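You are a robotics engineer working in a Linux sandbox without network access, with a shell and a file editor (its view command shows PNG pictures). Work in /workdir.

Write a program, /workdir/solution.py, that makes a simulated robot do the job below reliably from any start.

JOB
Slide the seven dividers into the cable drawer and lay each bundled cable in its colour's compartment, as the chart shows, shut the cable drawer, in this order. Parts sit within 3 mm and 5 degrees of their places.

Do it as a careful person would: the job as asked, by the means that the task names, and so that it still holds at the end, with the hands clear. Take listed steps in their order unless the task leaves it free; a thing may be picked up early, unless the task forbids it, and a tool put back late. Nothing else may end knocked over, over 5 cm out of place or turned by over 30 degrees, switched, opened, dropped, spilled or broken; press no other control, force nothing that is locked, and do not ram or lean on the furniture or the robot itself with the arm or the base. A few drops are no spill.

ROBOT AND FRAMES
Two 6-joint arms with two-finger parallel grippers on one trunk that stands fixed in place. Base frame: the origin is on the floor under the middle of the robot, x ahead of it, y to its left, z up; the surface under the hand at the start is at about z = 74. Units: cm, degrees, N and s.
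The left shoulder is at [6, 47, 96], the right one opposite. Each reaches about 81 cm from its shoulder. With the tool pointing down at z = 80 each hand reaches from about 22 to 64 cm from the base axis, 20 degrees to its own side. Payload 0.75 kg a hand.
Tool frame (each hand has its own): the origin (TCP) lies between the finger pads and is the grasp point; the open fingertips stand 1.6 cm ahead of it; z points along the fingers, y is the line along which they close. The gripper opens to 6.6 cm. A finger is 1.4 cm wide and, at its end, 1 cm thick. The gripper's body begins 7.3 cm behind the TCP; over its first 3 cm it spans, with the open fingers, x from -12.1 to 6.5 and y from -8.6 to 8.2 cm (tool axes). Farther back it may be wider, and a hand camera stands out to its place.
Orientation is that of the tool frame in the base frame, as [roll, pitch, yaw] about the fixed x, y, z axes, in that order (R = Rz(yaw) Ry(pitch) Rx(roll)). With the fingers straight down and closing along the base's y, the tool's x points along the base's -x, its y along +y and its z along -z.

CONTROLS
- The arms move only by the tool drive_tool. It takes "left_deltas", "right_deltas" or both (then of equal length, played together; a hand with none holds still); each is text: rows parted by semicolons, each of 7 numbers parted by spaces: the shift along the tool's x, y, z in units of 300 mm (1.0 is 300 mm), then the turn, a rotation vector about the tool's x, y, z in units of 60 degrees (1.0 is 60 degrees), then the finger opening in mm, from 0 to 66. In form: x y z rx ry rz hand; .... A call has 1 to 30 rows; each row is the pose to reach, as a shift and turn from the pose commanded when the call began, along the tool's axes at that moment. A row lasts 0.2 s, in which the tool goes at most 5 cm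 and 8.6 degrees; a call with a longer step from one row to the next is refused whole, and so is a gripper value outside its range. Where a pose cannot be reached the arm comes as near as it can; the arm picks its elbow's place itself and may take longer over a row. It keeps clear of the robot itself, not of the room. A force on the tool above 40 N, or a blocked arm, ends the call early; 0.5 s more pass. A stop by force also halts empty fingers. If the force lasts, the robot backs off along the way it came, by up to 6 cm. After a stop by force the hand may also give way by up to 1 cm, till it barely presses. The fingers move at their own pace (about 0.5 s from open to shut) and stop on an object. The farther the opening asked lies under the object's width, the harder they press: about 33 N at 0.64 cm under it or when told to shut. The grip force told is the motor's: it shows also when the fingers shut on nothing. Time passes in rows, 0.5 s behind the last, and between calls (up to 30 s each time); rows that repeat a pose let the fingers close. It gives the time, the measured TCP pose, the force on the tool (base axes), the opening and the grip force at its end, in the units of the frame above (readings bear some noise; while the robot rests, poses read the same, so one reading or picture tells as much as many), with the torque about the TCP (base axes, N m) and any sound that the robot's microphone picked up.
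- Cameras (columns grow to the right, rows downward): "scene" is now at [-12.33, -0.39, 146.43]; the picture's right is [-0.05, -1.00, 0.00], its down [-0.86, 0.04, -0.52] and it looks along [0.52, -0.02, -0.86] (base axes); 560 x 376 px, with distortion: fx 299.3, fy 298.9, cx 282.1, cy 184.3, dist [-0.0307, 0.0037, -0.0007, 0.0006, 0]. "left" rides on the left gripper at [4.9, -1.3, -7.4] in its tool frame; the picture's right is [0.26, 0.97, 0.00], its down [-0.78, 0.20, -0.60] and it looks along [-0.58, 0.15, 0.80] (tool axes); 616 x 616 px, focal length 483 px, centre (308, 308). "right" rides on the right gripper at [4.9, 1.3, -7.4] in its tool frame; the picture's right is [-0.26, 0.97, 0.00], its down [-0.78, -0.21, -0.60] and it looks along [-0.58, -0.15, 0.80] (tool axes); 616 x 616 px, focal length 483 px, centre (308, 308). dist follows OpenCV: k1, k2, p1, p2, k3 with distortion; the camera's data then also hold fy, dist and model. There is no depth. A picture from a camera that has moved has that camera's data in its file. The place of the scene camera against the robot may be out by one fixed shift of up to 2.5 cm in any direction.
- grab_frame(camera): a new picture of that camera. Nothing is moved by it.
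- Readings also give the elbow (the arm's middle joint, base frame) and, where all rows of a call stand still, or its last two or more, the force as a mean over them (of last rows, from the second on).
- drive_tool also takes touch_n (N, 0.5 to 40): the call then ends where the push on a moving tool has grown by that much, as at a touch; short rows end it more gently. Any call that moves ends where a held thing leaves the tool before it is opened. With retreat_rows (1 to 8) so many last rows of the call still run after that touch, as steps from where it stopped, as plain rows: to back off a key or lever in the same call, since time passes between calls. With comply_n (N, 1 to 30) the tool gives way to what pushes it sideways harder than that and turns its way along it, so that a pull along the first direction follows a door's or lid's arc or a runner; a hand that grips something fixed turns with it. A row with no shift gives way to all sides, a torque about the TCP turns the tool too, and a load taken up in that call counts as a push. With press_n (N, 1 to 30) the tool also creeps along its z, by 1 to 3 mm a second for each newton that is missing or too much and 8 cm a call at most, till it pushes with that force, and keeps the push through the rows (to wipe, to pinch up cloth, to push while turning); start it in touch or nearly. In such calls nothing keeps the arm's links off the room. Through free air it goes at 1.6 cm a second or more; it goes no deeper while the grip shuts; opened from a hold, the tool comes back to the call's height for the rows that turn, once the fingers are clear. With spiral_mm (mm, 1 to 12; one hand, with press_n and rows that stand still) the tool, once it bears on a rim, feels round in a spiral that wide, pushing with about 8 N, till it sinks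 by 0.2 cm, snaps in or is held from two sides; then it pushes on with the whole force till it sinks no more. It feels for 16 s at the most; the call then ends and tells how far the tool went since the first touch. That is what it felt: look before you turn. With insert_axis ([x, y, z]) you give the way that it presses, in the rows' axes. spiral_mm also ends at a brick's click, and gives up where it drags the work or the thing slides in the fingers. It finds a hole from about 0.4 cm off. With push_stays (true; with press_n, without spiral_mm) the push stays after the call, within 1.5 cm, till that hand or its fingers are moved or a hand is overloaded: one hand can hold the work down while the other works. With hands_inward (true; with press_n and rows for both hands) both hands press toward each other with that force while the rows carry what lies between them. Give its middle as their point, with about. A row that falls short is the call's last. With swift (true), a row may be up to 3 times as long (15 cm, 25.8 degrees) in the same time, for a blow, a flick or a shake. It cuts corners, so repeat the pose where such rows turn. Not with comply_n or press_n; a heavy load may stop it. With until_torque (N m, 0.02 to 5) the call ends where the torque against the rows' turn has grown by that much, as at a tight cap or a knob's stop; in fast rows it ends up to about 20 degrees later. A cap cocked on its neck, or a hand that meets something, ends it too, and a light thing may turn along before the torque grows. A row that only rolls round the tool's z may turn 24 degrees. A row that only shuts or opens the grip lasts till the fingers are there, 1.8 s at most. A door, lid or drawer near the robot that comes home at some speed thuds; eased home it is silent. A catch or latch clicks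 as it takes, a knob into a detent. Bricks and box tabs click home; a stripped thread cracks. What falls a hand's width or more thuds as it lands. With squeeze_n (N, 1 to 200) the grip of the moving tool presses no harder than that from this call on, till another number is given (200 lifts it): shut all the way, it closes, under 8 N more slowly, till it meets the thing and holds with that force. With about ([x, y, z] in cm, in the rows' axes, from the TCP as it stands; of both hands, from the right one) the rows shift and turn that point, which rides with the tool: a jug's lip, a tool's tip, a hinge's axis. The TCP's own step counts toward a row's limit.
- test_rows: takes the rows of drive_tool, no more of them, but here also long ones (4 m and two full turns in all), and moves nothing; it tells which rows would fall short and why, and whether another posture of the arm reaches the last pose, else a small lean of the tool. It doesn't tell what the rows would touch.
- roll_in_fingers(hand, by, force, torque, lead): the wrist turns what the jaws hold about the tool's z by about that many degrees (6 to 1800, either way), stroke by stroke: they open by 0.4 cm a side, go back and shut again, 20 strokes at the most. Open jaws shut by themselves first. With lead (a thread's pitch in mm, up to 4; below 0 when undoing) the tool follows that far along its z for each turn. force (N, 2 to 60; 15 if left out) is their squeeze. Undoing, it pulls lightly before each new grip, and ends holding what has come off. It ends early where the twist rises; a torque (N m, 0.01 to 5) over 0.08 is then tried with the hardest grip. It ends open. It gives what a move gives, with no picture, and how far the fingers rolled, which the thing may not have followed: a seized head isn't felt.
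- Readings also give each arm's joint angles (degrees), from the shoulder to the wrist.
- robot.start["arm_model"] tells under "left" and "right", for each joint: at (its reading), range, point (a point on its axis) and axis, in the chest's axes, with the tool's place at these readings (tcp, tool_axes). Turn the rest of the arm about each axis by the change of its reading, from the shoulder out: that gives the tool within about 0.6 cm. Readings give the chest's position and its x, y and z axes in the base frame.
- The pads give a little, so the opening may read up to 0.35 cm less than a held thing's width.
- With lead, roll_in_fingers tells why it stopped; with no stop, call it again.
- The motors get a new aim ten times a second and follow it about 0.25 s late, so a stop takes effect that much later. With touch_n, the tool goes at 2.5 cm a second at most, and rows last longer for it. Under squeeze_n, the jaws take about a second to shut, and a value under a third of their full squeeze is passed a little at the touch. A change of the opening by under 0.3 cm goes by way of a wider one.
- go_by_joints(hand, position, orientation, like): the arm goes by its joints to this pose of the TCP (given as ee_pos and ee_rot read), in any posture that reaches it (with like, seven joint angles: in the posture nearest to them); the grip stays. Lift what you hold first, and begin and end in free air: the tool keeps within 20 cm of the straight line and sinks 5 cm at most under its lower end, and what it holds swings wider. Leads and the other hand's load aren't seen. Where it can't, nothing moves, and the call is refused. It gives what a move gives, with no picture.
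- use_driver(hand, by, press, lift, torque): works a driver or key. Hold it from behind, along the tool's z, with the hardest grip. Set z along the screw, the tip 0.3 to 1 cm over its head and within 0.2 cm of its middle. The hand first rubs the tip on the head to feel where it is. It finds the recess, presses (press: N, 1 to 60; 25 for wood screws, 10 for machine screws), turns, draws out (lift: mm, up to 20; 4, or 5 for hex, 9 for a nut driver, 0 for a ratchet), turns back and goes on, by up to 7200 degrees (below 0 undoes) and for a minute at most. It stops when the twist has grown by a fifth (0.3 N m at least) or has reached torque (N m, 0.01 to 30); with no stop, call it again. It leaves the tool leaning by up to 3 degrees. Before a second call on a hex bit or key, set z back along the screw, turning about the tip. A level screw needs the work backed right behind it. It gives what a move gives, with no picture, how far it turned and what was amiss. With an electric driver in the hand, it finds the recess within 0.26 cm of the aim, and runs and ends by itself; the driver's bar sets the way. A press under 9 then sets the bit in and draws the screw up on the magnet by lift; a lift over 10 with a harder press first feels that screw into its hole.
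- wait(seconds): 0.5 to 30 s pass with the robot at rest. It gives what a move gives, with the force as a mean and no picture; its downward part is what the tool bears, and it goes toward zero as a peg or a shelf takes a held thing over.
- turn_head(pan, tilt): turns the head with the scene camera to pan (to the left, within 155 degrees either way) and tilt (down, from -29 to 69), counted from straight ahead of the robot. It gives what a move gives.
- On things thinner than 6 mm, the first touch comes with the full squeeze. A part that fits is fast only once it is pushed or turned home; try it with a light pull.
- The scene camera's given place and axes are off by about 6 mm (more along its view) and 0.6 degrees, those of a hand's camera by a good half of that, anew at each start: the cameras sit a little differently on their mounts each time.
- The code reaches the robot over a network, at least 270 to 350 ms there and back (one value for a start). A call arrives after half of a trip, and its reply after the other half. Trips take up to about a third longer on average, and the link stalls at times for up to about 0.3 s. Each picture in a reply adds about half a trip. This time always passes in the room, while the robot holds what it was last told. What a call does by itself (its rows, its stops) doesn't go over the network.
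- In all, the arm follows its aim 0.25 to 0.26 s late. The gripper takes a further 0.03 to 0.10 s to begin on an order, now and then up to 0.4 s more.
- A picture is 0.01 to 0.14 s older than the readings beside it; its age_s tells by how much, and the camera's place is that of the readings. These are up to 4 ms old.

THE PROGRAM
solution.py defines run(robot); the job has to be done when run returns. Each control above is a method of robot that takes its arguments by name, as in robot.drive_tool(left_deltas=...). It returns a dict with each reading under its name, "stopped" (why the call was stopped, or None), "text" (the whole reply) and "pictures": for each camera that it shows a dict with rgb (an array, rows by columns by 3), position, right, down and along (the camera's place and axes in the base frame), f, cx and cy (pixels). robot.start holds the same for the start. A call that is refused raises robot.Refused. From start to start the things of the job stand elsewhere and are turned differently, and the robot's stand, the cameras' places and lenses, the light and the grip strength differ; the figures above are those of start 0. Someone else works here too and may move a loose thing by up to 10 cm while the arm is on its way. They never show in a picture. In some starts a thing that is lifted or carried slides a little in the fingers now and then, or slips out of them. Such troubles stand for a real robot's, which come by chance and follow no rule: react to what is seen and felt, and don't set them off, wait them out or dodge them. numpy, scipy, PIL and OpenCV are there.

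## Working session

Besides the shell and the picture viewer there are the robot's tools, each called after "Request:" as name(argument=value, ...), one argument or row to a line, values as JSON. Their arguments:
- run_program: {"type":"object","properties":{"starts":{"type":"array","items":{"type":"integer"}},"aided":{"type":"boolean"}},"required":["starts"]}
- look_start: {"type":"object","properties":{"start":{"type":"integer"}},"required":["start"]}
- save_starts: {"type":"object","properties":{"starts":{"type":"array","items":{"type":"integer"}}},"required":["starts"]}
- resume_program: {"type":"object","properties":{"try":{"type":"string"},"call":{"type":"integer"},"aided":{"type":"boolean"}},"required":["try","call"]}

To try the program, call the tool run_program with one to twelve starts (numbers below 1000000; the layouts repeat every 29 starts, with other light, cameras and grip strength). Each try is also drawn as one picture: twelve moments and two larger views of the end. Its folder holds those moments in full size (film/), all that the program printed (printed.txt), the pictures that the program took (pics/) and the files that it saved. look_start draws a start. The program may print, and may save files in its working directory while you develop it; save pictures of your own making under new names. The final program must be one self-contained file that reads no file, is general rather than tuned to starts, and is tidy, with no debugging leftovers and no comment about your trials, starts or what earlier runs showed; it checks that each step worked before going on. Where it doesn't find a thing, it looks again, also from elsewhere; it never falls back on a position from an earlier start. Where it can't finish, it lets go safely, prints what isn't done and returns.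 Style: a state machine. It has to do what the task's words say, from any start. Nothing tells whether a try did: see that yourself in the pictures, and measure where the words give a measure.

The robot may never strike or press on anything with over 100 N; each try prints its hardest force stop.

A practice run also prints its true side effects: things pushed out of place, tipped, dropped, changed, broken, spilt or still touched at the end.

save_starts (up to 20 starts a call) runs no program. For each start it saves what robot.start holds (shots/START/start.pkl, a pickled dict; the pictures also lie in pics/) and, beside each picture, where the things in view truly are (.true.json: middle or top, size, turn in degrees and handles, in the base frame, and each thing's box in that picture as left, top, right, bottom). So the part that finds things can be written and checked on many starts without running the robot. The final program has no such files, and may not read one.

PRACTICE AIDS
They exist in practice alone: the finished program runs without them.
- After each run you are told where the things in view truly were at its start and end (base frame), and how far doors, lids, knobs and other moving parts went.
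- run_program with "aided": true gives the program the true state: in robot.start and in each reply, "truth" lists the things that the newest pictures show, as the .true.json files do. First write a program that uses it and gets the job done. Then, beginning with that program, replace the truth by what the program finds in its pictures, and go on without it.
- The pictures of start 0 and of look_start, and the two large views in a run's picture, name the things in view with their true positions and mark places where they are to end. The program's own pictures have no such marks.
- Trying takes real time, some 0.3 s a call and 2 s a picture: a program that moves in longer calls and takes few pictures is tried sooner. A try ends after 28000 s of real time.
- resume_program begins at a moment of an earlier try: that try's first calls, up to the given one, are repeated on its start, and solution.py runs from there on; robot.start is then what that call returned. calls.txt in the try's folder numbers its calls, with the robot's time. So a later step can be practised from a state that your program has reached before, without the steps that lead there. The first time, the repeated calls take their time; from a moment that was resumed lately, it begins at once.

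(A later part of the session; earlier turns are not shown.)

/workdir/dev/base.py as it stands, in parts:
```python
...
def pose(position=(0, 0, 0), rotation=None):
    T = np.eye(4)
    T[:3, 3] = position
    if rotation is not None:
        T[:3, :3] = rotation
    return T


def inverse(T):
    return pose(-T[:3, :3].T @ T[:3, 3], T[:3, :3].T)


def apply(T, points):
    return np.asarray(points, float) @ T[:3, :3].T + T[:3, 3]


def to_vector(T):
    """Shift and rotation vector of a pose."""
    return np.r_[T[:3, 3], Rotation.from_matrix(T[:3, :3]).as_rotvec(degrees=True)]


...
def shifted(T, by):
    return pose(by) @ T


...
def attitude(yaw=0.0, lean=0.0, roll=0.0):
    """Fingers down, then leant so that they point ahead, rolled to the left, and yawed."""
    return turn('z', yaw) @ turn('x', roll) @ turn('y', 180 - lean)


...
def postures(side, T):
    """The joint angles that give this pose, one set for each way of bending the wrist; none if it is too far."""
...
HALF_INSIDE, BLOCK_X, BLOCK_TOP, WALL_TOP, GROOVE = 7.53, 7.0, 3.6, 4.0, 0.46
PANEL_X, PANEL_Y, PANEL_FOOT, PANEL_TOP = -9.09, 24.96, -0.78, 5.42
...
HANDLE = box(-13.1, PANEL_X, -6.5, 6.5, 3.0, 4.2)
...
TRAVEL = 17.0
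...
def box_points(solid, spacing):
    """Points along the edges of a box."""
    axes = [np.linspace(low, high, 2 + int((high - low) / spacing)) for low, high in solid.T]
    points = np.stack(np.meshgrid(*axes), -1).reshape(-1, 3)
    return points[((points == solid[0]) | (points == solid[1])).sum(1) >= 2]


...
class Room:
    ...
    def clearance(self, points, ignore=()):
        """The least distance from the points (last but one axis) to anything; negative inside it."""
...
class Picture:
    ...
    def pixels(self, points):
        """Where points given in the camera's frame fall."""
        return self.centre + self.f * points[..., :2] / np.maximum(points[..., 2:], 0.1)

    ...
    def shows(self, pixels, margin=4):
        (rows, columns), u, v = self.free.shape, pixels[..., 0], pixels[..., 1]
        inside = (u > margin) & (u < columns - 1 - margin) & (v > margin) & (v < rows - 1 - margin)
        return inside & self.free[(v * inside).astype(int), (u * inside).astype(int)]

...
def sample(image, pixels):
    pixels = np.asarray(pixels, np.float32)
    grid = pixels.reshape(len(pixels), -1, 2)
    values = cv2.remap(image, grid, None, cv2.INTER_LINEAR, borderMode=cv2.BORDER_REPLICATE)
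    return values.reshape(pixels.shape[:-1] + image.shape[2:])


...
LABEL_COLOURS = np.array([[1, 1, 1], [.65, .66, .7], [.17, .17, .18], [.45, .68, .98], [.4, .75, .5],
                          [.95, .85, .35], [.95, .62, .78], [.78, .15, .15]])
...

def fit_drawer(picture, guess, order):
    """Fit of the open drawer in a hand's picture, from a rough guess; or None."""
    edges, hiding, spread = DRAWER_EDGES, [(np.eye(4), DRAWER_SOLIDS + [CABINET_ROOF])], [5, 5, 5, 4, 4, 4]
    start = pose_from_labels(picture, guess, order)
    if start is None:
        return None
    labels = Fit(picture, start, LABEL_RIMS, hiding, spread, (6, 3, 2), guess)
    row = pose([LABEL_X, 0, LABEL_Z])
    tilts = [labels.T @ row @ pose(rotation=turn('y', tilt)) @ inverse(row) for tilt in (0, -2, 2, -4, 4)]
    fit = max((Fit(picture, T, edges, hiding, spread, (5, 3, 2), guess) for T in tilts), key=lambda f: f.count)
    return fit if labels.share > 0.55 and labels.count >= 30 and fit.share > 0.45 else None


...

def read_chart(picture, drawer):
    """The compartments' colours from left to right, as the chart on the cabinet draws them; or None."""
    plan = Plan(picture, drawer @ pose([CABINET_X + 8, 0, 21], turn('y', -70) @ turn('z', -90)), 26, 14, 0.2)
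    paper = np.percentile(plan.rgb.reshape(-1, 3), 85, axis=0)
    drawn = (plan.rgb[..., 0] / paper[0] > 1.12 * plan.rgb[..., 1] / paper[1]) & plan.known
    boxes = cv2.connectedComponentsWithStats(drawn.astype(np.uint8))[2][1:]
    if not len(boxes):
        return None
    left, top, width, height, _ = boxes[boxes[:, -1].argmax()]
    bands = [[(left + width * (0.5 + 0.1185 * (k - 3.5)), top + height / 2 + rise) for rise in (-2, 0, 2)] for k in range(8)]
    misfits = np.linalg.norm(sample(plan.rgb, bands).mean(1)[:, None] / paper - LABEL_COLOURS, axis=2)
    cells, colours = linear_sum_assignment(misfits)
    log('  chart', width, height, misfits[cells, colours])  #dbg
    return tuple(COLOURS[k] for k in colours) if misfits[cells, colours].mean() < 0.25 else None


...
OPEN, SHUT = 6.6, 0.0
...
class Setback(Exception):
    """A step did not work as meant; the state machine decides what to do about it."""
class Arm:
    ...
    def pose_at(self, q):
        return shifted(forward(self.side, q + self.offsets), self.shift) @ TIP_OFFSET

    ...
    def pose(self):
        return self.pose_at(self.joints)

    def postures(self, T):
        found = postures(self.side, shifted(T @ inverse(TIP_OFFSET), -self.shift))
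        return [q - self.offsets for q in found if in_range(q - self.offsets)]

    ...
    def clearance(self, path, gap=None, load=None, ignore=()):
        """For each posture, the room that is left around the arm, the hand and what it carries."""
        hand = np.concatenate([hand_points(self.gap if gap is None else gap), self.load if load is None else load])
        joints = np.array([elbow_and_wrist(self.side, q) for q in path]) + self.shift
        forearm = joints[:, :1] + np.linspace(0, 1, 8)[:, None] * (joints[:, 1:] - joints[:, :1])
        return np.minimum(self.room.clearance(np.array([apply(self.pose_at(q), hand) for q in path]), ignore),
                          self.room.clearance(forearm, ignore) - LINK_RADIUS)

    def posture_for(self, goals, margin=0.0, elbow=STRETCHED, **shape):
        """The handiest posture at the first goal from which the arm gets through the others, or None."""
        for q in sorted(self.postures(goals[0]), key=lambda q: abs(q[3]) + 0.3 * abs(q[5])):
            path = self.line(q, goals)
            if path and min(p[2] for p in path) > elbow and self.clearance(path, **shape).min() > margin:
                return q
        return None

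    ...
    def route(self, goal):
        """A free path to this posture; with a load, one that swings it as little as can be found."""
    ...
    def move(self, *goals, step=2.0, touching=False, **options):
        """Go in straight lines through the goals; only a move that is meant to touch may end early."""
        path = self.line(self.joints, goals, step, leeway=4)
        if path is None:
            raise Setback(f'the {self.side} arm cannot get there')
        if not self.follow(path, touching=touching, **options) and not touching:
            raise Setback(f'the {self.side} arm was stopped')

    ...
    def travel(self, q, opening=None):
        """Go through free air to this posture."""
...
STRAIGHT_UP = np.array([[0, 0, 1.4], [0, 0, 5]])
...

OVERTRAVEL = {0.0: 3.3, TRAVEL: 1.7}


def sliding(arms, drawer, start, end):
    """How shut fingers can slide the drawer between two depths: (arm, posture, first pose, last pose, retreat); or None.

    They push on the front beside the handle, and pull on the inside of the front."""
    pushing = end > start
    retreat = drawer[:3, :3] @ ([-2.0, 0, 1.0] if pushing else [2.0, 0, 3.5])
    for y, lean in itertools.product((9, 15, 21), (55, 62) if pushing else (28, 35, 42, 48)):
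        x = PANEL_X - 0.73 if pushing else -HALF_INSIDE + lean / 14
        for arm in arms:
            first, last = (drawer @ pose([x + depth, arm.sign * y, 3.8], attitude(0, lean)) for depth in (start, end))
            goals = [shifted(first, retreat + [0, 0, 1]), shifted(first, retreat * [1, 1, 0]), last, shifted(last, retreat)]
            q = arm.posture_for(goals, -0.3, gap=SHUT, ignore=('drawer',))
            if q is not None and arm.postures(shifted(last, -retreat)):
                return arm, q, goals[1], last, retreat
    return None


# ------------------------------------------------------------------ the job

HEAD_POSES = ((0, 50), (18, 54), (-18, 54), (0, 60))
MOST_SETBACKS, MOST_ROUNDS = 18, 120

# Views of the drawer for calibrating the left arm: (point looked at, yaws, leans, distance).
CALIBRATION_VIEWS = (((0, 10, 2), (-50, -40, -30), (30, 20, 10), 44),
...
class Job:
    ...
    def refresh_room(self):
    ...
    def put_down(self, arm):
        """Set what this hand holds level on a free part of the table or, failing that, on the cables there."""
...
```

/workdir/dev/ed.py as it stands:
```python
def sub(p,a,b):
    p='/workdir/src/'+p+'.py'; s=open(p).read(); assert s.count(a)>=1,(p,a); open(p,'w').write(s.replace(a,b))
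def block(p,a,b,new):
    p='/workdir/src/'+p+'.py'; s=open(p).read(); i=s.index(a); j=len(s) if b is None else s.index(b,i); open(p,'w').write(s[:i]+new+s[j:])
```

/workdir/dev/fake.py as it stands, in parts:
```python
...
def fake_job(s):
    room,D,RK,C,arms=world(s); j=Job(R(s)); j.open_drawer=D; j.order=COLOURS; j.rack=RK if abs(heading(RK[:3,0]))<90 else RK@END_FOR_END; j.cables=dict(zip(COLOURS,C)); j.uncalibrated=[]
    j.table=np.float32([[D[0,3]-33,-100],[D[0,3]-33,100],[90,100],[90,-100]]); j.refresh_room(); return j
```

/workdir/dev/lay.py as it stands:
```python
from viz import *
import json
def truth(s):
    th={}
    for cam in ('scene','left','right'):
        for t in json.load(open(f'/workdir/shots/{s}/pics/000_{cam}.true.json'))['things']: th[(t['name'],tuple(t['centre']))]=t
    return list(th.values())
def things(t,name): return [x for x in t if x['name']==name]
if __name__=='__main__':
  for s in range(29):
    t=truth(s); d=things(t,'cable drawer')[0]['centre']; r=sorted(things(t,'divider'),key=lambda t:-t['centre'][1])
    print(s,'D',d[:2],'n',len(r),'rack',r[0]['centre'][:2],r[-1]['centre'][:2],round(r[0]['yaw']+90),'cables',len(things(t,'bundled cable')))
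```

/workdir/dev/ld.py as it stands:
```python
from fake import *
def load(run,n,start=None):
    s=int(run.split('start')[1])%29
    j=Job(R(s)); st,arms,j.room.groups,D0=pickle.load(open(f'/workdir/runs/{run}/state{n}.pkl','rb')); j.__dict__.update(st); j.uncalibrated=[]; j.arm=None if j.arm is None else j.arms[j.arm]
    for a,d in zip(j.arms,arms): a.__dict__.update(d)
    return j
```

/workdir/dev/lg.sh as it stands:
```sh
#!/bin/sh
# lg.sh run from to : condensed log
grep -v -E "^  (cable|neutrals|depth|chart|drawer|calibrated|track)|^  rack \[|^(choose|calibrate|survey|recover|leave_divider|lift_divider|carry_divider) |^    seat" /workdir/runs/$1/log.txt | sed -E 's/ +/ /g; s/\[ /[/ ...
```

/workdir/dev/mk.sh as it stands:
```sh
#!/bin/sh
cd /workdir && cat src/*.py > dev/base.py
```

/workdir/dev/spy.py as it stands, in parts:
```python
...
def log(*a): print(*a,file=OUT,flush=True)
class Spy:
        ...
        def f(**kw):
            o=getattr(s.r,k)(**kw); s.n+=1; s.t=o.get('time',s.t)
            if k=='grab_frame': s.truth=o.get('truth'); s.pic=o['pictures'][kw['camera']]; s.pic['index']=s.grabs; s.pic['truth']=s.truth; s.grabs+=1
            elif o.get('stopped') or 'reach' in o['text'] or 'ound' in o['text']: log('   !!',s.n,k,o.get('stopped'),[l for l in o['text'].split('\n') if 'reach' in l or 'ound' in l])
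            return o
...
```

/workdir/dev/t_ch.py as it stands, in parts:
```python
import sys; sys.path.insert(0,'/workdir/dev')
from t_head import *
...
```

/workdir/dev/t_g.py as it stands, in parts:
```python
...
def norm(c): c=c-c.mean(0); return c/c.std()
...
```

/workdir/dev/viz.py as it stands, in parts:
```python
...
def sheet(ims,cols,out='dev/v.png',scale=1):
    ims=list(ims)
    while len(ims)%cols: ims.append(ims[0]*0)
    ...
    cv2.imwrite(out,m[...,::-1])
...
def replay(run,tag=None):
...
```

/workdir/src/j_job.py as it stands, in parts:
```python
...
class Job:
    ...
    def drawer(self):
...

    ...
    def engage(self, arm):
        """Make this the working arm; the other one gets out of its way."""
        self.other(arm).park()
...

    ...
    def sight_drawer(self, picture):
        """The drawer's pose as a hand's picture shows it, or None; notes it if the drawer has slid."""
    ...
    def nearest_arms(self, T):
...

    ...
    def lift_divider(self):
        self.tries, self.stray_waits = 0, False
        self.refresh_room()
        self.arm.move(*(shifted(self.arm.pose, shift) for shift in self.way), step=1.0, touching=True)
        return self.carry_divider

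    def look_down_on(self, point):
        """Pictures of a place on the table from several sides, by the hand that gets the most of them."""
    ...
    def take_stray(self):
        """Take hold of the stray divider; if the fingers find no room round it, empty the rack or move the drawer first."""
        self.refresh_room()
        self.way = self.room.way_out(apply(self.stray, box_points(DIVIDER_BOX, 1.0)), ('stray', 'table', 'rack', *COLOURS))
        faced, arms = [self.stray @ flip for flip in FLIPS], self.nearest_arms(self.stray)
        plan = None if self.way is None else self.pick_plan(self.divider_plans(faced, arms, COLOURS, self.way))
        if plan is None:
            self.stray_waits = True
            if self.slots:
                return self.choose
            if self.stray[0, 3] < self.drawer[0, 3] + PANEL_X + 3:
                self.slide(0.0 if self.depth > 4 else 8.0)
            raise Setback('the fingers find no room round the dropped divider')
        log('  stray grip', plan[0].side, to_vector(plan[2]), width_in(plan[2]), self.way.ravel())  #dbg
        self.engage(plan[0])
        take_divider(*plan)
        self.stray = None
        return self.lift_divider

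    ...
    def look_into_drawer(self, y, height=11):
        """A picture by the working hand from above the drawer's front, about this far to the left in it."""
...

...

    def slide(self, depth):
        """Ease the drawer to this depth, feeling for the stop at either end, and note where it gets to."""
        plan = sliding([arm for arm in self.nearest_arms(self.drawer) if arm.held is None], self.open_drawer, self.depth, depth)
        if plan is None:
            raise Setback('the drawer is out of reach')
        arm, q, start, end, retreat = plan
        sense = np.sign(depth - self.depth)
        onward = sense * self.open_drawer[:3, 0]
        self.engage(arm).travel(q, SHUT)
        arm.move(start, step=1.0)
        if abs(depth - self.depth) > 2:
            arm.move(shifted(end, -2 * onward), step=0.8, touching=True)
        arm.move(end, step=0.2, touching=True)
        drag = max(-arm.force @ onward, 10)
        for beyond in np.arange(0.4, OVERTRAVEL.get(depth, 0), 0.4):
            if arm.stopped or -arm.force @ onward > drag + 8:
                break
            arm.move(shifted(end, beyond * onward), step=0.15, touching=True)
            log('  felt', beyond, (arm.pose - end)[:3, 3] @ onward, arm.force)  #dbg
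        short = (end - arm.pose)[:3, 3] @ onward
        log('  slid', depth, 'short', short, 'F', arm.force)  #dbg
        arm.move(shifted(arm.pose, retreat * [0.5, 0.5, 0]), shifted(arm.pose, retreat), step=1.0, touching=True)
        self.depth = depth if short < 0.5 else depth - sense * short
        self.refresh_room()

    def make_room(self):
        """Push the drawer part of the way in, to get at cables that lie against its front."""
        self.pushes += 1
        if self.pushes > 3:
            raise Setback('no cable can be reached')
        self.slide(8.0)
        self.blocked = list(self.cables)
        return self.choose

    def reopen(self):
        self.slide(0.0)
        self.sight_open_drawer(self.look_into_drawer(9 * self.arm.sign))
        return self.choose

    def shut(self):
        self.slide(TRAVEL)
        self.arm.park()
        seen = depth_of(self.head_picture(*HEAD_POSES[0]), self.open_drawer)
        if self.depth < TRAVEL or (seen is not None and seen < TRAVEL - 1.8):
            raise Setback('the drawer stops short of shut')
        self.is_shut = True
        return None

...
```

```bash
cd /workdir && cat dev/ed.py && python3 - <<'E'
import sys; sys.path.insert(0,'dev')
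from ed import *
sub('f_zz_scene',"""    misfits = np.linalg.norm(sample(plan.rgb, bands).mean(1)[:, None] / paper - LABEL_COLOURS, axis=2)
""","""    misfits = np.linalg.norm(contrasts(sample(plan.rgb, bands).mean(1) / paper)[:, None] - contrasts(LABEL_COLOURS), axis=2)
""")
sub('f_zz_scene',"misfits[cells, colours].mean() < 0.25","misfits[cells, colours].mean() < 0.7")
sub('f_zz_scene',"def read_chart(picture, drawer):",'''def contrasts(colours):
    """How these colours differ from their mean, whatever the exposure."""
    differences = colours - colours.mean(0)
    return differences / (differences.std() + 1e-3)


def read_chart(picture, drawer):''')
E
cat runs/039_start1031/printed.txt | tail -5; sh dev/lg.sh 039_start1031 44 75 200; grep -n depth runs/039_start1031/log.txt | head
```

```text
def sub(p,a,b):
    p='/workdir/src/'+p+'.py'; s=open(p).read(); assert s.count(a)>=1,(p,a); open(p,'w').write(s.replace(a,b))
def block(p,a,b,new):
    p='/workdir/src/'+p+'.py'; s=open(p).read(); i=s.index(a); j=len(s) if b is None else s.index(b,i); open(p,'w').write(s[:i]+new+s[j:])
reopen: the drawer is out of reach
reopen: the drawer is out of reach
reopen: the drawer is out of reach
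give_up: the left hand lost what it held
Not done: the divider of groove 1, the divider of groove 2, the divider of groove 5, the divider of groove 6, the divider of groove 7, the white cable, the grey cable, the black cable, the blue cable, the green cable, the yellow cable, the pink cable, the red cable, shutting the drawer
 first 2 [0.08 -0.01 0.03 0.21 0.23 1.62] 344 0.94
 rack 2 [0.2 0. 1.] 0.81
 take 86 [0. 0.02 -0.11 -0.17 -0.05 0.35] 298 0.87 true None
 hand [-0.03 -0.08 -0.1 -0.08 -0.01 -0.08]
 gap 0.29 0.4 True
 held [-0.18 0.02 0.05 0.1 -0.78 0.2] 195 0.97
 !! 91 drive_tool stopped in row 21 (right hand): the held thing left the tool
SETBACK carry_divider the right hand lost what it held 91
 anchored 96 False [2.28 0.23 0.07 -0.97 0.01 2.39]
 [0.18 0.19 0.06]] [0.91 0.89 0.8]
find_stray 98 206.0
 guess [48.7 -9.58 77.77] [87.13 -24.71 -0.16] 0.71 43.3 17227
 STRAY 104 [48.7 -9.58 77.77] [87.13 -24.71 -0.16] true None
take_stray 104 223.8
 stray grip right [-3. 0.4 0.02 -8.39 126.08 -119.92] 4.015013595192282 [0. 0. 1.4 0. 0. 1.4 -1. 0. 4.6]
 hand [0.63 -0.12 0.95 -0.02 0.2 0.15] [-5.7 -7.1 4.8]
 gap 3.93 4.015013595192282 False
 held [0.35 0.07 0.11 -3.13 -2.49 1.36] 282 0.67
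hand_over 111 240.7
 pass right [35.03 0. 86.] [-30. 20. -60.] [59.7 26.31 123.95 21.18 -35.27 -75.07]
 held [0.06 -0.01 0.02 1.83 3.07 0.85] 392 0.94
 take 116 [0.01 0.01 0.1 -0.42 -0.4 0.3] 411 0.87 true None
 take 119 [0.04 -0.08 -0.06 0.21 -0.21 -0.17] 330 0.88 true None
 hand [-0.08 0.03 0.05 0.06 -0.07 -0.19]
 gap 0.29 0.4 False
 held [-0.08 -0.01 0.03 -0.22 -0.29 -0.31] 224 1.0
 route 1.8 1 16 [5.5 -5.2]
fit_divider 127 281.6
SETBACK fit_divider the drawer is not fully open 128
 [0.18 0.2 0.06]] [0.91 0.89 0.8]
reopen 133 293.3
SETBACK reopen the drawer is out of reach 133
3:  depth 0.20000000000000034 0.7913347309573723
102:  depth 11.4 0.6810621942697415
144:  depth 16.500000000000004 0.7576519916142559
163:  depth 16.500000000000004 0.7580712788259959
182:  depth 16.500000000000004 0.7565338923829491
201:  depth 16.500000000000004 0.759329140461216
220:  depth 16.500000000000004 0.755276030747729
239:  depth 16.500000000000004 0.7566736547868624
258:  depth 16.500000000000004 0.7524807826694621
277:  depth 16.500000000000004 0.758909853249476
```

View /workdir/runs/039_start1031/film.png

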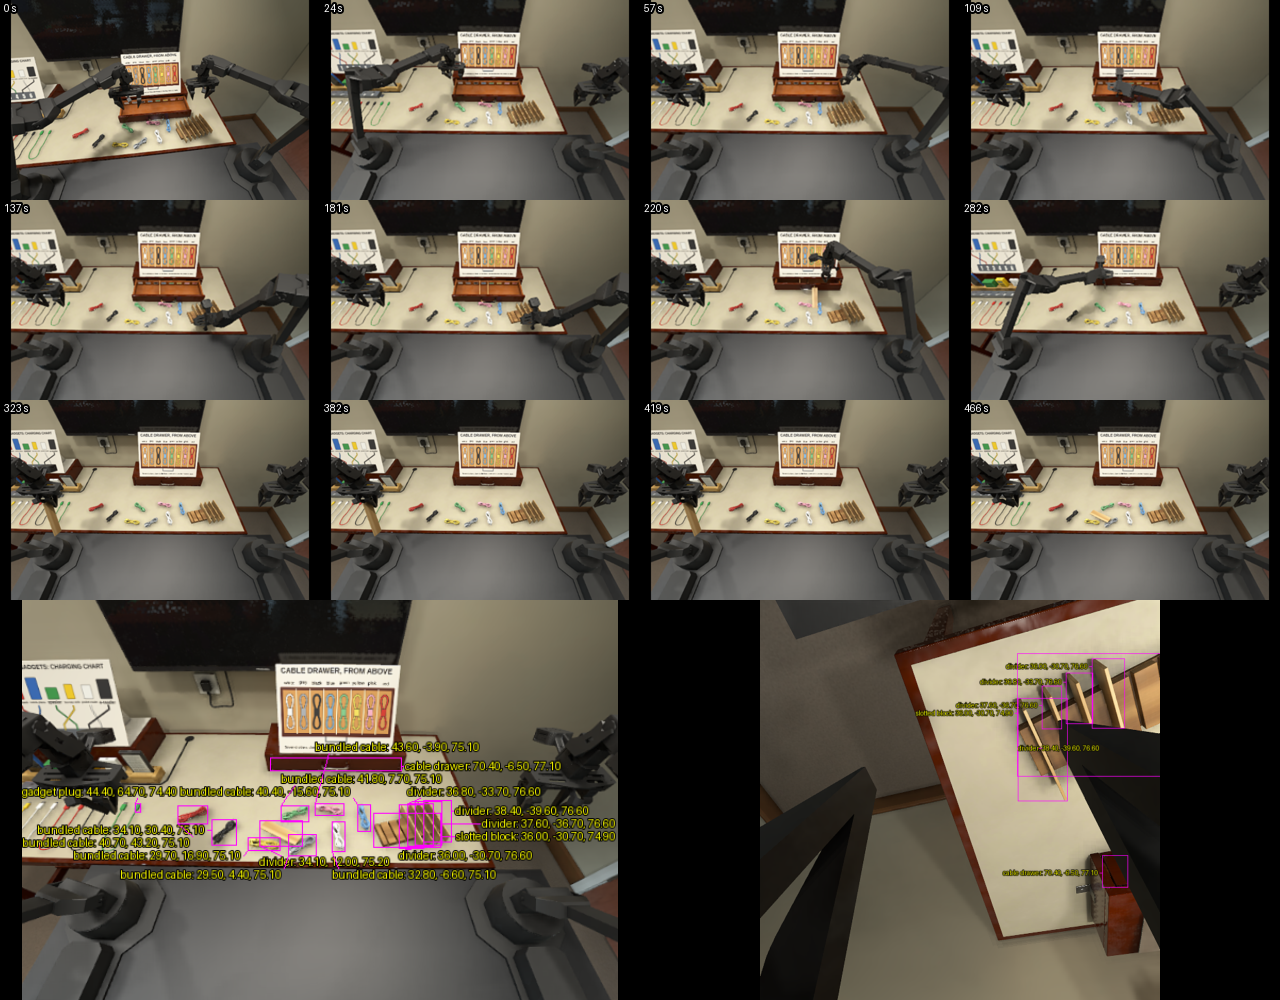

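```bash
cd /workdir && sh dev/mk.sh; cat > dev/t_g.py <<'E'
import sys; sys.path.insert(0,'/workdir/dev')
from viz import *
base.log=lambda *a:0
ims=[]
def box_edges(b):
    c=np.array(list(itertools.product(*b.T))); return np.array([(a,d) for a,d in itertools.combinations(c,2) if (a!=d).sum()==1])
for t,a,k in replay('039_start1088','fit_drawer'):
    p=a[0]; f=fit_drawer(*a)
    if f is None: continue
    uv=p.pixels(apply(f.T,box_points(HANDLE,2)))
    if (uv>0).all() and (uv<615).all():
        o=np.clip(p.rgb*1.8,0,255).astype(np.uint8)
        lo=np.maximum(uv.min(0)-25,0).astype(int); 
        w=int(np.ptp(uv,axis=0).max()+50); c=np.zeros((w,w,3),np.uint8); cc=o[lo[1]:lo[1]+w,lo[0]:lo[0]+w]; c[:cc.shape[0],:cc.shape[1]]=cc
        c=cv2.resize(c,(600,600),interpolation=cv2.INTER_CUBIC); s=600/w
        for e in box_edges(HANDLE):
            q=(p.pixels(apply(f.T,e))-lo+.5)*s
            for u in np.linspace(q[0],q[1],12): cv2.circle(c,tuple(u.round().astype(int)),1,(0,255,0),-1)
        ims.append(c)
    if len(ims)==4: break
print(len(ims)); sheet(ims,2)
E
python3 dev/t_g.py
```

```text
4
```

View /workdir/dev/v.png

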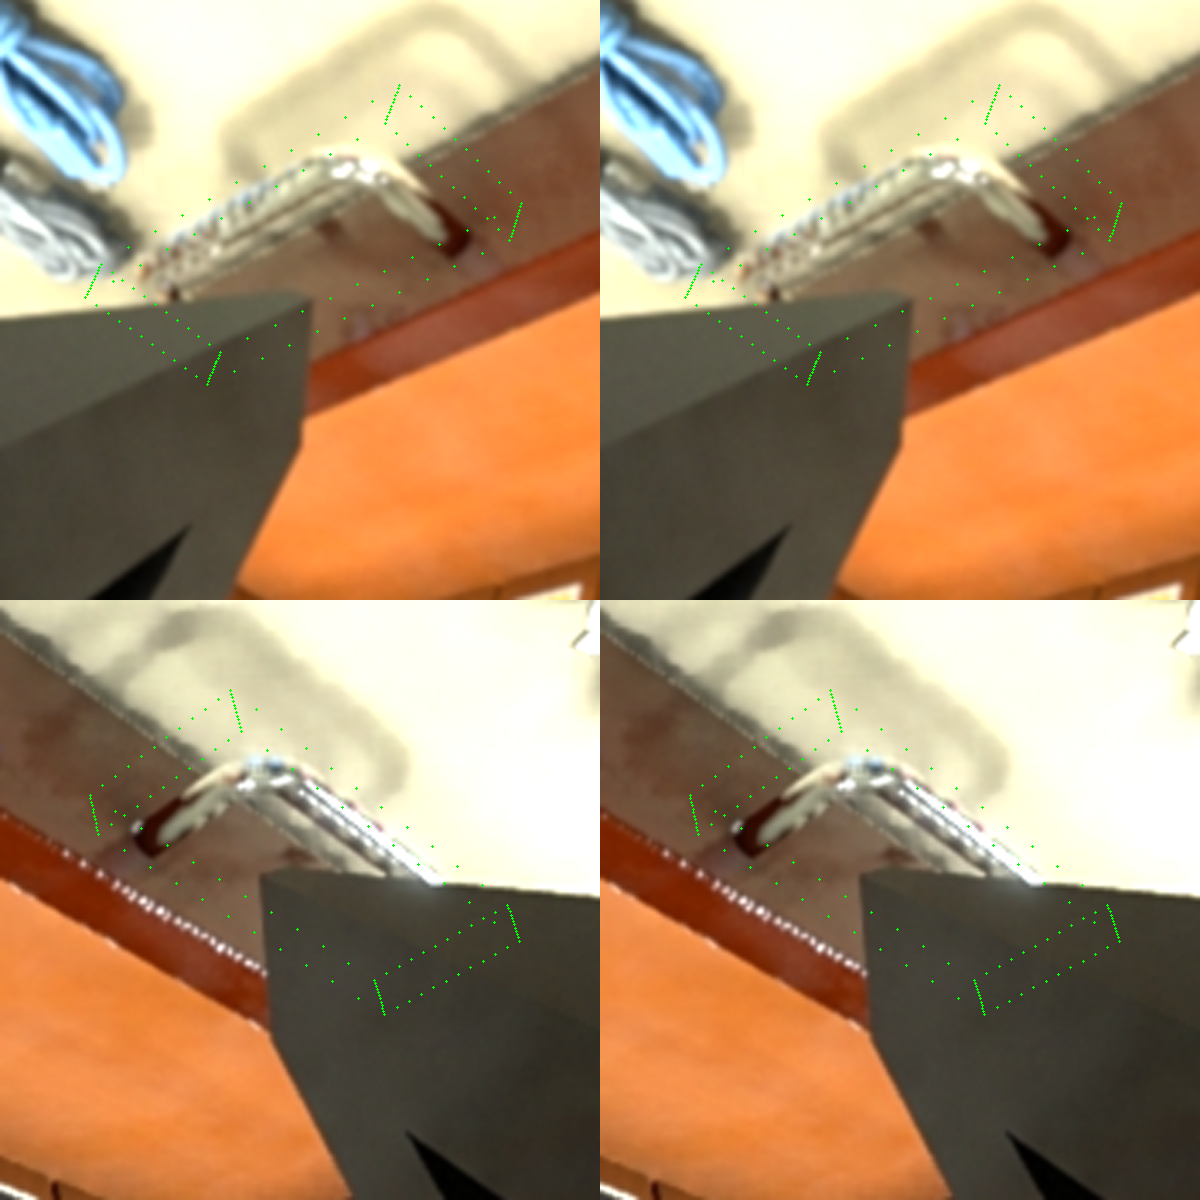

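```bash
cd /workdir && python3 - <<'E'
import json,glob
for f in sorted(glob.glob('shots/3/pics/*scene*.true.json'))[:1]:
    t=json.load(open(f)); t=t if isinstance(t,list) else t['things']
    for x in t:
        if 'drawer' in x['name'] or 'cabinet' in x['name'] or 'chart' in x['name']: print(x)
E
cat > dev/t_g.py <<'E'
import sys; sys.path.insert(0,'/workdir/dev')
from viz import *
base.log=lambda *a:0
ims=[]
X,Y,Z=-12.6,4.8,2.9
L=np.array([[PANEL_X,Y,Z],[X,Y,Z],[X,-Y,Z],[PANEL_X,-Y,Z]])
seen=set()
for run in ('039_start1088','039_start1085','039_start1090'):
  for t,a,k in replay(run,'fit_drawer'):
    p=a[0]
    if p.file in seen: continue
    seen.add(p.file)
    f=fit_drawer(*a)
    if f is None: continue
    uv=p.pixels(apply(f.T,box_points(HANDLE,2)))
    if ((uv>0)&(uv<615)).all(1).mean()>.6 and p.shows(uv).mean()>.5:
        o=np.clip(p.rgb*1.3,0,255).astype(np.uint8)
        lo=np.maximum(uv.min(0)-15,0).astype(int); 
        w=int(np.ptp(uv,axis=0).max()+30); c=np.zeros((w,w,3),np.uint8); cc=o[lo[1]:lo[1]+w,lo[0]:lo[0]+w]; c[:cc.shape[0],:cc.shape[1]]=cc
        c=cv2.resize(c,(400,400),interpolation=cv2.INTER_CUBIC); s=400/w
        for e in zip(L,L[1:]):
            q=(p.pixels(apply(f.T,np.array(e)))-lo+.5)*s
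            for u in np.linspace(q[0],q[1],9): cv2.circle(c,tuple(u.round().astype(int)),2,(0,255,0),-1)
        ims.append(c); print(inverse(f.T)[:3,3])
print(len(ims)); sheet(ims[:9],3)
E
python3 dev/t_g.py
```

```text
{'name': 'cable drawer', 'centre': [58.4, 8.5, 77.1], 'handles': [[47.7, 8.5, 79.4]], 'moves': 'slides', 'axis': [-1.0, 0.0, 0.0], 'now': 17.0, 'shut_open': [0.0, 17.0], 'box': [224, 147, 363, 206]}
[-26.02  33.67  30.75]
[-25.75 -34.42  30.37]
[-25.21  34.81  31.14]
[-26.   -33.97  30.21]
[-25.78  32.98  30.21]
[-26.99 -35.58  30.21]
6
```

View /workdir/dev/v.png

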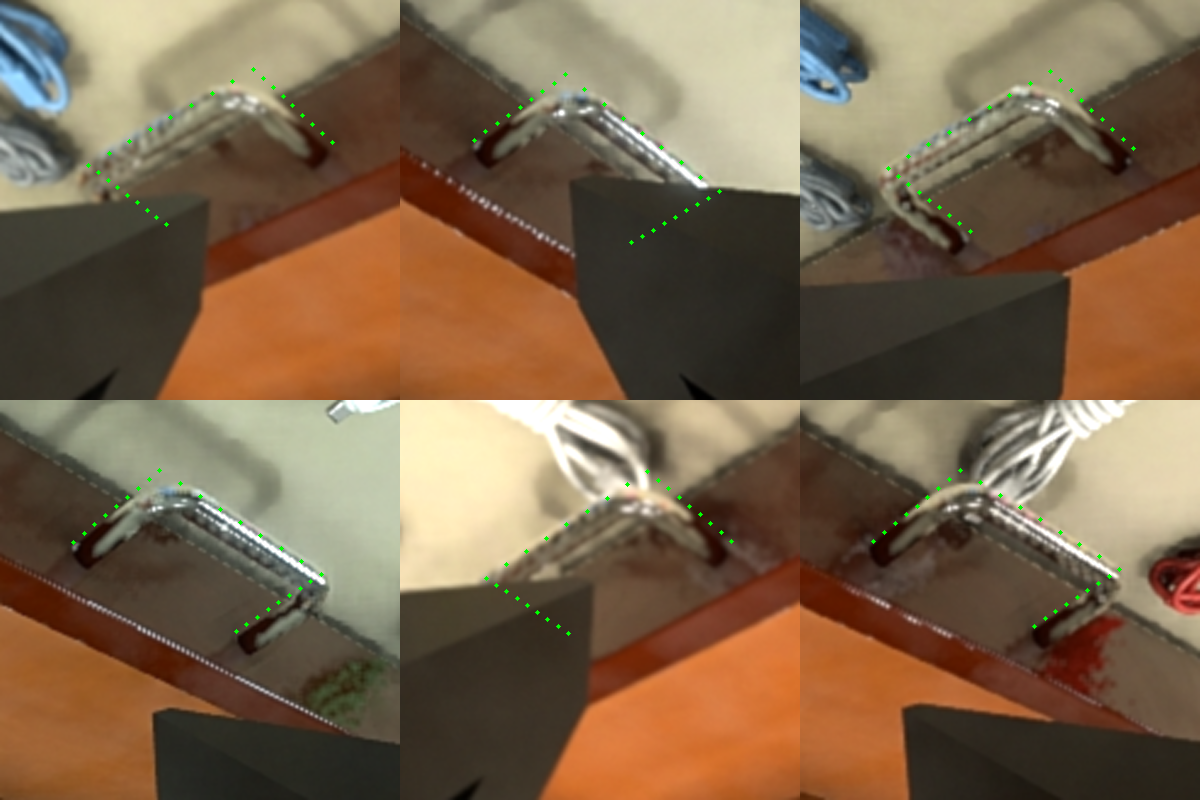

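```bash
cd /workdir && cat > dev/t_g.py <<'E'
import sys; sys.path.insert(0,'/workdir/dev')
from fake import *
for s in (0,1,3,4,8,11,20):
    j=fake_job(s); j.filled=list(range(7)); j.slots=[]; j.depth=17; j.refresh_room(); D=j.open_drawer
    print(s,D[:2,3])
    for arm in j.arms:
        for yaw in (0,15,30):
            row=[]
            for lean in (20,28,35,42,48,55):
                R=attitude(-arm.sign*yaw,lean)
                first,last=(D@pose([PANEL_X-0.8+d,arm.sign*2,2.8],R) for d in (17,0))
                up=np.array([-2,0,3.5])
                goals=[shifted(first,up),first,last,shifted(last,up)]
                ps=arm.postures(first)
                if not ps: row.append('   --    '); continue
                q=min(ps,key=lambda q:abs(q[3])); ok=arm.posture_for(goals,-0.3,gap=SHUT,ignore=('drawer',))
                row.append(f"{q[2]:3.0f} {arm.clearance([q],gap=0,ignore=('drawer',))[0]:4.1f}{'*' if ok is not None else ' '}")
            if any('--' not in r for r in row): print('  ',arm.side[0],f'{yaw:2d}',*row,sep=' | ')
E
python3 dev/t_g.py
```

```text
0 [55.2 -6.5]
   | r |  0 |    --     |    --     |  40 -2.6  |  50 -0.8  |  56  0.5* |  61  0.5*
   | r | 15 |    --     |  36 -5.1  |  51 -3.4  |  60 -1.6  |  66 -0.1* |  72  0.5*
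   | r | 30 |    --     |  41 -5.3  |  55 -3.8  |  64 -2.2  |  71 -0.8  |  76  0.5*
1 [ 55.2 -16.5]
   | r |  0 |  51 -6.3  |  62 -4.4  |  70 -2.6  |  77 -0.8  |  81  0.5* |  85  0.5*
   | r | 15 |  54 -6.9  |  67 -5.1  |  75 -3.4  |  82 -1.6  |  87 -0.1* |  91  0.5*
   | r | 30 |  55 -6.9  |  68 -5.3  |  76 -3.8  |  83 -2.2  |  88 -0.8  |  92  0.5*
3 [60.2  8.5]
   | l |  0 |    --     |    --     |    --     |    --     |  41  0.5* |  49  0.5*
   | l | 15 |    --     |    --     |    --     |  45 -1.6  |  54 -0.1* |  61  0.5*
   | l | 30 |    --     |    --     |  34 -3.8  |  49 -2.2  |  57 -0.8  |  64  0.5*
4 [ 60.2 -11.5]
   | r |  0 |    --     |    --     |  32 -2.6  |  45 -0.8  |  53  0.5* |  59  0.5*
   | r | 15 |    --     |    --     |  43 -3.4  |  55 -1.6  |  62 -0.1* |  68  0.5*
   | r | 30 |    --     |    --     |  46 -3.8  |  57 -2.2  |  64 -0.8  |  70  0.5 
8 [55.2  3.5]
   | l |  0 |    --     |    --     |    --     |  36 -0.8  |  44  0.5* |  50  0.5*
   | l | 15 |    --     |    --     |  38 -3.4  |  50 -1.6  |  58 -0.1* |  64  0.5*
   | l | 30 |    --     |    --     |  44 -3.8  |  56 -2.2  |  63 -0.8  |  69  0.5*
   | r | 30 |    --     |    --     |    --     |    --     |    --     |  48  0.5*
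11 [55.2 13.5]
   | l |  0 |  41 -6.3  |  55 -4.4  |  64 -2.6  |  70 -0.8  |  75  0.5* |  79  0.5*
   | l | 15 |  46 -6.9  |  60 -5.1  |  69 -3.4  |  77 -1.6  |  82 -0.1* |  86  0.5*
   | l | 30 |  47 -6.9  |  62 -5.3  |  71 -3.8  |  78 -2.2  |  84 -0.8  |  88  0.5*
20 [55.2  8.5]
   | l |  0 |    --     |  36 -4.4  |  48 -2.6  |  57 -0.8  |  62  0.5* |  67  0.5*
   | l | 15 |    --     |  45 -5.1  |  57 -3.4  |  66 -1.6  |  71 -0.1* |  76  0.5*
   | l | 30 |    --     |  48 -5.3  |  60 -3.8  |  69 -2.2  |  75 -0.8  |  80  0.5*
```

```bash
cd /workdir && cat > dev/t_g.py <<'E'
import sys; sys.path.insert(0,'/workdir/dev')
from ld import *
j=load('039_start1031',193); a=j.arms[0]
print('held',to_vector(a.held),a.pose[:3,3], {k:v[:2,3] for k,v in j.cables.items()})
def trav(q,opening=None):
    path=a.route(q); print(len(path),a.clearance(path))
    for k,p in enumerate(path): T=a.pose_at(p); print(k,T[:3,3],apply(T,a.load)[:,2].min().round(1),(T@a.held)[:3,3])
    raise SystemExit
a.travel=trav; j.engage=lambda arm:arm
j.put_down(a)
E
python3 dev/t_g.py; sed -n 194,201p runs/039_start1031/calls.txt | cut -c1-200; python3 - <<'E'
import sys; sys.path.insert(0,'/workdir/dev')
from ld import *
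j=load('039_start1031',196); a=j.arms[0]; print(a.pose[:3,3],(a.pose@a.held)[:3,3])
E
```

```text
held [  -1.56    0.01    3.5    -0.47 -131.17    0.09] [ 21.7   45.15 103.5 ] {'blue': array([ 41.2, -13.8]), 'green': array([42.1, 14.7]), 'yellow': array([30.4, 17.4]), 'pink': array([44.2, -3. ]), 'red': array([41.8, 44.7]), 'white': array([34. , -4.8]), 'grey': array([30.4,  6.3]), 'black': array([34.6, 32.1])}
21 [ 8.01  8.99 10.19 11.55 13.02 14.58 15.51 15.3  15.04 14.79 14.87 15.3  15.51 14.78 13.9  11.95 10.06  8.44  6.84  5.01  3.48]
0 [ 23.49  45.08 103.18] 92.8 [25.06 45.32 99.69]
1 [ 25.31  44.85 102.82] 92.6 [26.95 45.32 99.39]
2 [ 27.14  44.43 102.42] 92.4 [28.86 45.12 99.06]
3 [ 28.96  43.82 101.97] 92.3 [30.78 44.71 98.71]
4 [ 30.77  43.01 101.47] 92.1 [32.7  44.08 98.33]
5 [ 32.54  42.01 100.91] 92.0 [34.58 43.22 97.9 ]
6 [ 34.24  40.79 100.3 ] 91.8 [36.42 42.12 97.43]
7 [35.86 39.37 99.62] 91.6 [38.17 40.78 96.91]
8 [37.37 37.74 98.88] 91.3 [39.82 39.21 96.33]
9 [38.74 35.91 98.06] 91.0 [41.35 37.41 95.67]
10 [39.97 33.9  97.16] 90.6 [42.71 35.38 94.93]
11 [41.01 31.71 96.17] 90.1 [43.89 33.15 94.1 ]
12 [41.84 29.35 95.09] 89.5 [44.87 30.73 93.17]
13 [42.45 26.86 93.9 ] 88.8 [45.6  28.14 92.13]
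14 [42.81 24.26 92.61] 87.9 [46.08 25.41 90.98]
15 [42.91 21.56 91.21] 86.9 [46.29 22.57 89.7 ]
16 [42.73 18.82 89.69] 85.7 [46.2  19.66 88.29]
17 [42.25 16.05 88.06] 84.4 [45.8  16.7  86.75]
18 [41.48 13.3  86.31] 82.9 [45.08 13.74 85.07]
19 [40.4  10.6  84.43] 81.2 [44.05 10.83 83.26]
20 [39.03  8.   82.43] 79.3 [42.69  8.01 81.3 ]
194 444.9 s wait
195 446.4 s drive_tool
196 452.5 s drive_tool
197 454.3 s wait
198 455.9 s drive_tool
199 458.2 s drive_tool
200 459.7 s drive_tool
201 465.0 s drive_tool
[39.25  8.11 82.69] [42.92  8.12 81.58]
```

```bash
cd /workdir && python3 - <<'E'
import sys; sys.path.insert(0,'dev')
from ed import *
block('i_cables',"OVERTRAVEL =",None,'''OVERTRAVEL = {0.0: 3.3, TRAVEL: 1.7}
AJAR, WELL_IN = 5.0, 9.5


def sliding(arms, drawer, start, end):
    """How shut fingers can slide the drawer between two depths: (arm, posture, first pose, last pose, retreat); or None.

    They push on the front beside the handle.  They pull on the inside of the front or, from well in, on the handle."""
    if end > start:
        play, retreat = -2, [-2, 0, 1]
        touches = [(PANEL_X - 0.73, y, 3.8, 0, lean) for y in (9, 15, 21) for lean in (55, 62)]
    elif start < WELL_IN:
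        play, retreat = 2, [2, 0, 3.5]
        touches = [(lean / 14 - HALF_INSIDE, y, 3.8, 0, lean) for y in (9, 15, 21) for lean in (28, 35, 42, 48)]
    else:
        play, retreat = 0, [-2, 0, 3.5]
        touches = [(PANEL_X - 0.6, 1.5, 2.7, yaw, lean) for lean in (45, 48, 51) for yaw in (0, 15)]
    along, retreat = drawer[:3, 0], drawer[:3, :3] @ retreat
    for (x, y, z, yaw, lean), arm in itertools.product(touches, arms):
        first, last = (drawer @ pose([x + depth, arm.sign * y, z], attitude(-arm.sign * yaw, lean)) for depth in (start, end))
        goals = [shifted(first, retreat + [0, 0, 1]), shifted(first, play * along), last, shifted(last, retreat)]
        q = arm.posture_for(goals, -0.3, gap=SHUT, ignore=('drawer',))
        if q is not None and arm.postures(shifted(last, -play * along)):
            return arm, q, goals[1], last, [play / 2 * along, retreat]
    return None
''')
block('j_job',"    def slide(self, depth):","    def make_room(self):",'''    def slide_plan(self, depth):
        return sliding([arm for arm in self.nearest_arms(self.drawer) if arm.held is None], self.open_drawer, self.depth, depth)

    def slide(self, depth):
        """Ease the drawer to this depth, feeling for the stop at either end, and note where it gets to."""
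        plan = self.slide_plan(depth)
        if plan is None:
            raise Setback('the drawer is out of reach')
        arm, q, start, end, retreat = plan
        sense = np.sign(depth - self.depth)
        onward = sense * self.open_drawer[:3, 0]
        self.engage(arm).travel(q, SHUT)
        arm.move(start, step=0.7, touching=True)
        log('  at start', to_vector(inverse(start) @ arm.pose), (arm.pose - start)[:3, 3], arm.force)  #dbg
        if abs(depth - self.depth) > 2:
            arm.move(shifted(end, -2 * onward), step=0.8, touching=True)
        arm.move(end, step=0.2, touching=True)
        drag = max(-arm.force @ onward, 10)
        for beyond in np.arange(0.4, OVERTRAVEL.get(depth, 0), 0.4):
            if arm.stopped or -arm.force @ onward > drag + 8:
                break
            arm.move(shifted(end, beyond * onward), step=0.15, touching=True)
            log('  felt', beyond, (arm.pose - end)[:3, 3] @ onward, arm.force)  #dbg
        short = (end - arm.pose)[:3, 3] @ onward
        log('  slid', depth, 'short', short, 'F', arm.force)  #dbg
        arm.move(*(shifted(arm.pose, shift) for shift in retreat), step=1.0, touching=True)
        self.depth = depth if short < 0.5 else depth - sense * short
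        self.refresh_room()

''')
block('j_job',"    def reopen(self):","    def shut(self):",'''    def pull_open(self):
        """Draw the drawer out, in two goes if it is well in.  Returns whether the hand's camera then shows it."""
        for depth in (0.0,) if self.depth < WELL_IN else (AJAR, 0.0):
            if self.holder() and self.slide_plan(depth) is None:
                self.put_down(self.holder())
            self.slide(depth)
            if self.sight_drawer(self.look_into_drawer(9 * self.arm.sign)) is None:
                return False
        return True

    def reopen(self):
        holder = self.holder()
        if not self.pull_open() or self.depth > 0:
            raise Setback('the drawer does not show fully open')
        return self.choose if self.holder() is holder else self.survey

''')
sub('j_job',"                self.slide(0.0 if self.depth > 4 else 8.0)","                self.pull_open() if self.depth > 4 else self.slide(8.0)")
sub('j_job',"""        return self.carry_divider

    def look_down_on""","""        return self.carry_divider if self.way is STRAIGHT_UP else self.survey

    def look_down_on""")
E
sed -n 290,322p src/j_job.py
```

```text
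    def stray_places(self):
        """Where to look for a missing divider: where it was last seen, where the head sees spare wood, and elsewhere."""
        yield self.last_seen
        for arm in self.arms:
            arm.park()
        picture = self.head_picture(*HEAD_POSES[0])
        picture.free &= picture.outline_of(np.c_[self.table, np.full(len(self.table), TABLE_Z)])
        yield search_divider([picture], pose([45, 0, TABLE_Z + 2]), 60, *self.known_things())[0]
        yield from (self.rack, self.drawer @ pose([0, 12, 0]), self.drawer @ pose([0, -12, 0]))

    def known_things(self):
        """All that may hide a stray divider, and those of these things that could be taken for one."""
        wooden = [(self.rack, rack_solids(self.slots)[1:]), (self.drawer, divider_solids(self.filled)), (self.open_drawer, [CHART])]
        return wooden + self.furniture() + [(self.rack, [RACK_BLOCK])], wooden

    def find_stray(self):
        """Search for a divider that is neither in the rack nor in a groove."""
        self.stray = None
        for place in self.stray_places():
            place = level(place, TABLE_Z + 2)
            self.room.put('stray', place, [box(-8, 8, -8, 8, 0, 6)])
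            pictures = self.look_down_on(place[:3, 3])
            self.stray = find_stray_divider(pictures, place, *self.known_things()) if len(pictures) > 1 else None
            if self.stray is not None:
                log('  STRAY', self.robot.n, self.stray[:3, 3], eul(self.stray), 'true', true_stray(self.arm, self.stray))  #dbg
                self.last_seen = self.stray
                return self.take_stray
        self.stray_waits = True
        raise Setback('a divider is missing')

    def take_stray(self):
        """Take hold of the stray divider; if the fingers find no room round it, empty the rack or move the drawer first."""
```

```bash
cd /workdir && for r in runs/03[89]*; do grep -A3 -E "^fit_divider" $r/log.txt | grep -E "^  track" | awk '{print $(NF-1), $NF}'; done | awk '{n++; if($1<=50||$2<=0.62) {b++; print}} END{print n,b}'; for r in runs/03[89]*; do grep -A4 -E "^lay_cable" $r/log.txt | grep -E "^  track" | awk '{print $(NF-1), $NF}'; done | awk '{n++; if($1<=50||$2<=0.62) {b++; printf "%s; ", $0}} END{print n,b}'
```

```text
73 0.26
70 0.28
77 0.24
285 3
43 1.0; 43 1.0; 43 1.0; 46 1.0; 46 1.0; 46 1.0; 14 1.0; 14 1.0; 19 0.2; 45 1.0; 45 1.0; 45 1.0; 23 1.0; 23 1.0; 35 0.39; 17 1.0; 31 1.0; 31 1.0; 31 1.0; 25 1.0; 25 1.0; 25 1.0; 38 0.97; 36 0.88; 36 0.88; 36 0.88; 49 1.0; 49 1.0; 49 1.0; 32 1.0; 32 1.0; 32 1.0; 37 0.97; 37 0.97; 37 0.97; 38 0.95; 38 0.95; 38 0.95; 39 1.0; 39 1.0; 39 1.0; 35 1.0; 35 1.0; 35 1.0; 50 0.96; 50 0.96; 50 0.96; 43 0.84; 43 0.84; 22 1.0; 23 0.66; 26 0.49; 34 0.94; 34 0.94; 38 0.45; 34 1.0; 33 0.97; 34 1.0; 31 0.97; 31 0.97; 31 0.97; 36 1.0; 36 1.0; 36 1.0; 27 1.0; 27 1.0; 27 1.0; 27 1.0; 27 1.0; 45 0.98; 44 0.96; 44 0.96; 21 1.0; 21 1.0; 19 0.9; 48 1.0; 48 1.0; 48 1.0; 34 0.94; 34 0.94; 34 0.94; 33 0.94; 33 0.94; 33 0.94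; 47 0.94; 47 0.94; 47 0.94; 44 1.0; 44 1.0; 44 1.0; 38 0.95; 38 0.95; 38 0.95; 36 1.0; 36 1.0; 36 1.0; 39 0.93; 39 0.93; 39 0.93; 29 1.0; 29 1.0; 29 1.0; 25 1.0; 25 1.0; 25 1.0; 28 1.0; 28 1.0; 28 1.0; 10 0.91; 9 1.0; 11 0.19; 31 1.0; 30 0.97; 30 0.97; 33 0.97; 34 0.97; 34 0.97; 16 0.89; 19 0.35; 35 0.41; 30 1.0; 31 0.67; 39 0.62; 49 0.98; 49 0.98; 49 0.98; 32 1.0; 32 1.0; 32 1.0; 16 1.0; 25 0.36; 30 0.33; 28 0.97; 28 0.97; 32 0.53; 35 1.0; 35 1.0; 35 1.0; 45 0.76; 45 0.76; 45 0.76; 42 0.98; 42 0.98; 42 0.98; 41 0.95; 41 0.95; 18 1.0; 18 1.0; 23 0.34; 29 1.0; 29 1.0; 29 1.0; 8 1.0; 10 0.23; 19 0.23; 17 1.0; 17 1.0; 22 0.33; 12 1.0; 16 0.3; 25 0.28; 22 1.0; 23 1.0; 23 0.32; 20 1.0; 20 1.0; 20 1.0; 25 1.0; 25 1.0; 42 0.91; 42 0.91; 42 0.91; 47 1.0; 47 1.0; 30 1.0; 30 1.0; 30 1.0; 26 1.0; 26 1.0; 29 0.34; 14 0.56; 17 0.41; 22 0.32; 15 1.0; 15 1.0; 15 0.31; 31 1.0; 31 1.0; 30 0.97; 36 1.0; 36 1.0; 36 1.0; 30 0.91; 29 0.88; 31 0.39; 36 1.0; 36 1.0; 36 1.0; 25 0.96; 25 0.96; 25 0.96; 36 0.95; 36 0.95; 35 0.92; 24 1.0; 24 1.0; 23 1.0; 21 0.36; 20 0.91; 29 1.0; 29 1.0; 29 1.0; 45 1.0; 45 1.0; 45 1.0; 25 1.0; 27 0.55; 33 0.49; 34 1.0; 34 1.0; 34 1.0; 39 1.0; 39 1.0; 39 1.0; 47 1.0; 47 1.0; 47 1.0; 36 0.97; 36 0.97; 36 0.97; 42 0.98; 42 0.98; 42 0.98; 31 1.0; 31 1.0; 31 1.0; 37 0.95; 37 0.95; 37 0.95; 29 1.0; 29 1.0; 29 1.0; 37 0.8; 37 0.8; 30 1.0; 30 1.0; 30 1.0; 31 1.0; 31 1.0; 31 1.0; 36 1.0; 36 1.0; 36 1.0; 46 0.92; 46 0.92; 22 1.0; 22 1.0; 22 1.0; 40 1.0; 40 1.0; 40 1.0; 38 1.0; 38 1.0; 38 1.0; 45 0.92; 46 0.94; 45 0.92; 47 1.0; 47 1.0; 47 1.0; 33 1.0; 33 1.0; 33 1.0; 43 1.0; 43 1.0; 43 1.0; 49 0.89; 48 0.87; 49 0.89; 47 0.82; 47 0.82; 46 0.82; 32 1.0; 32 1.0; 32 1.0; 26 0.96; 26 0.96; 33 0.38; 23 1.0; 23 1.0; 340 290
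```

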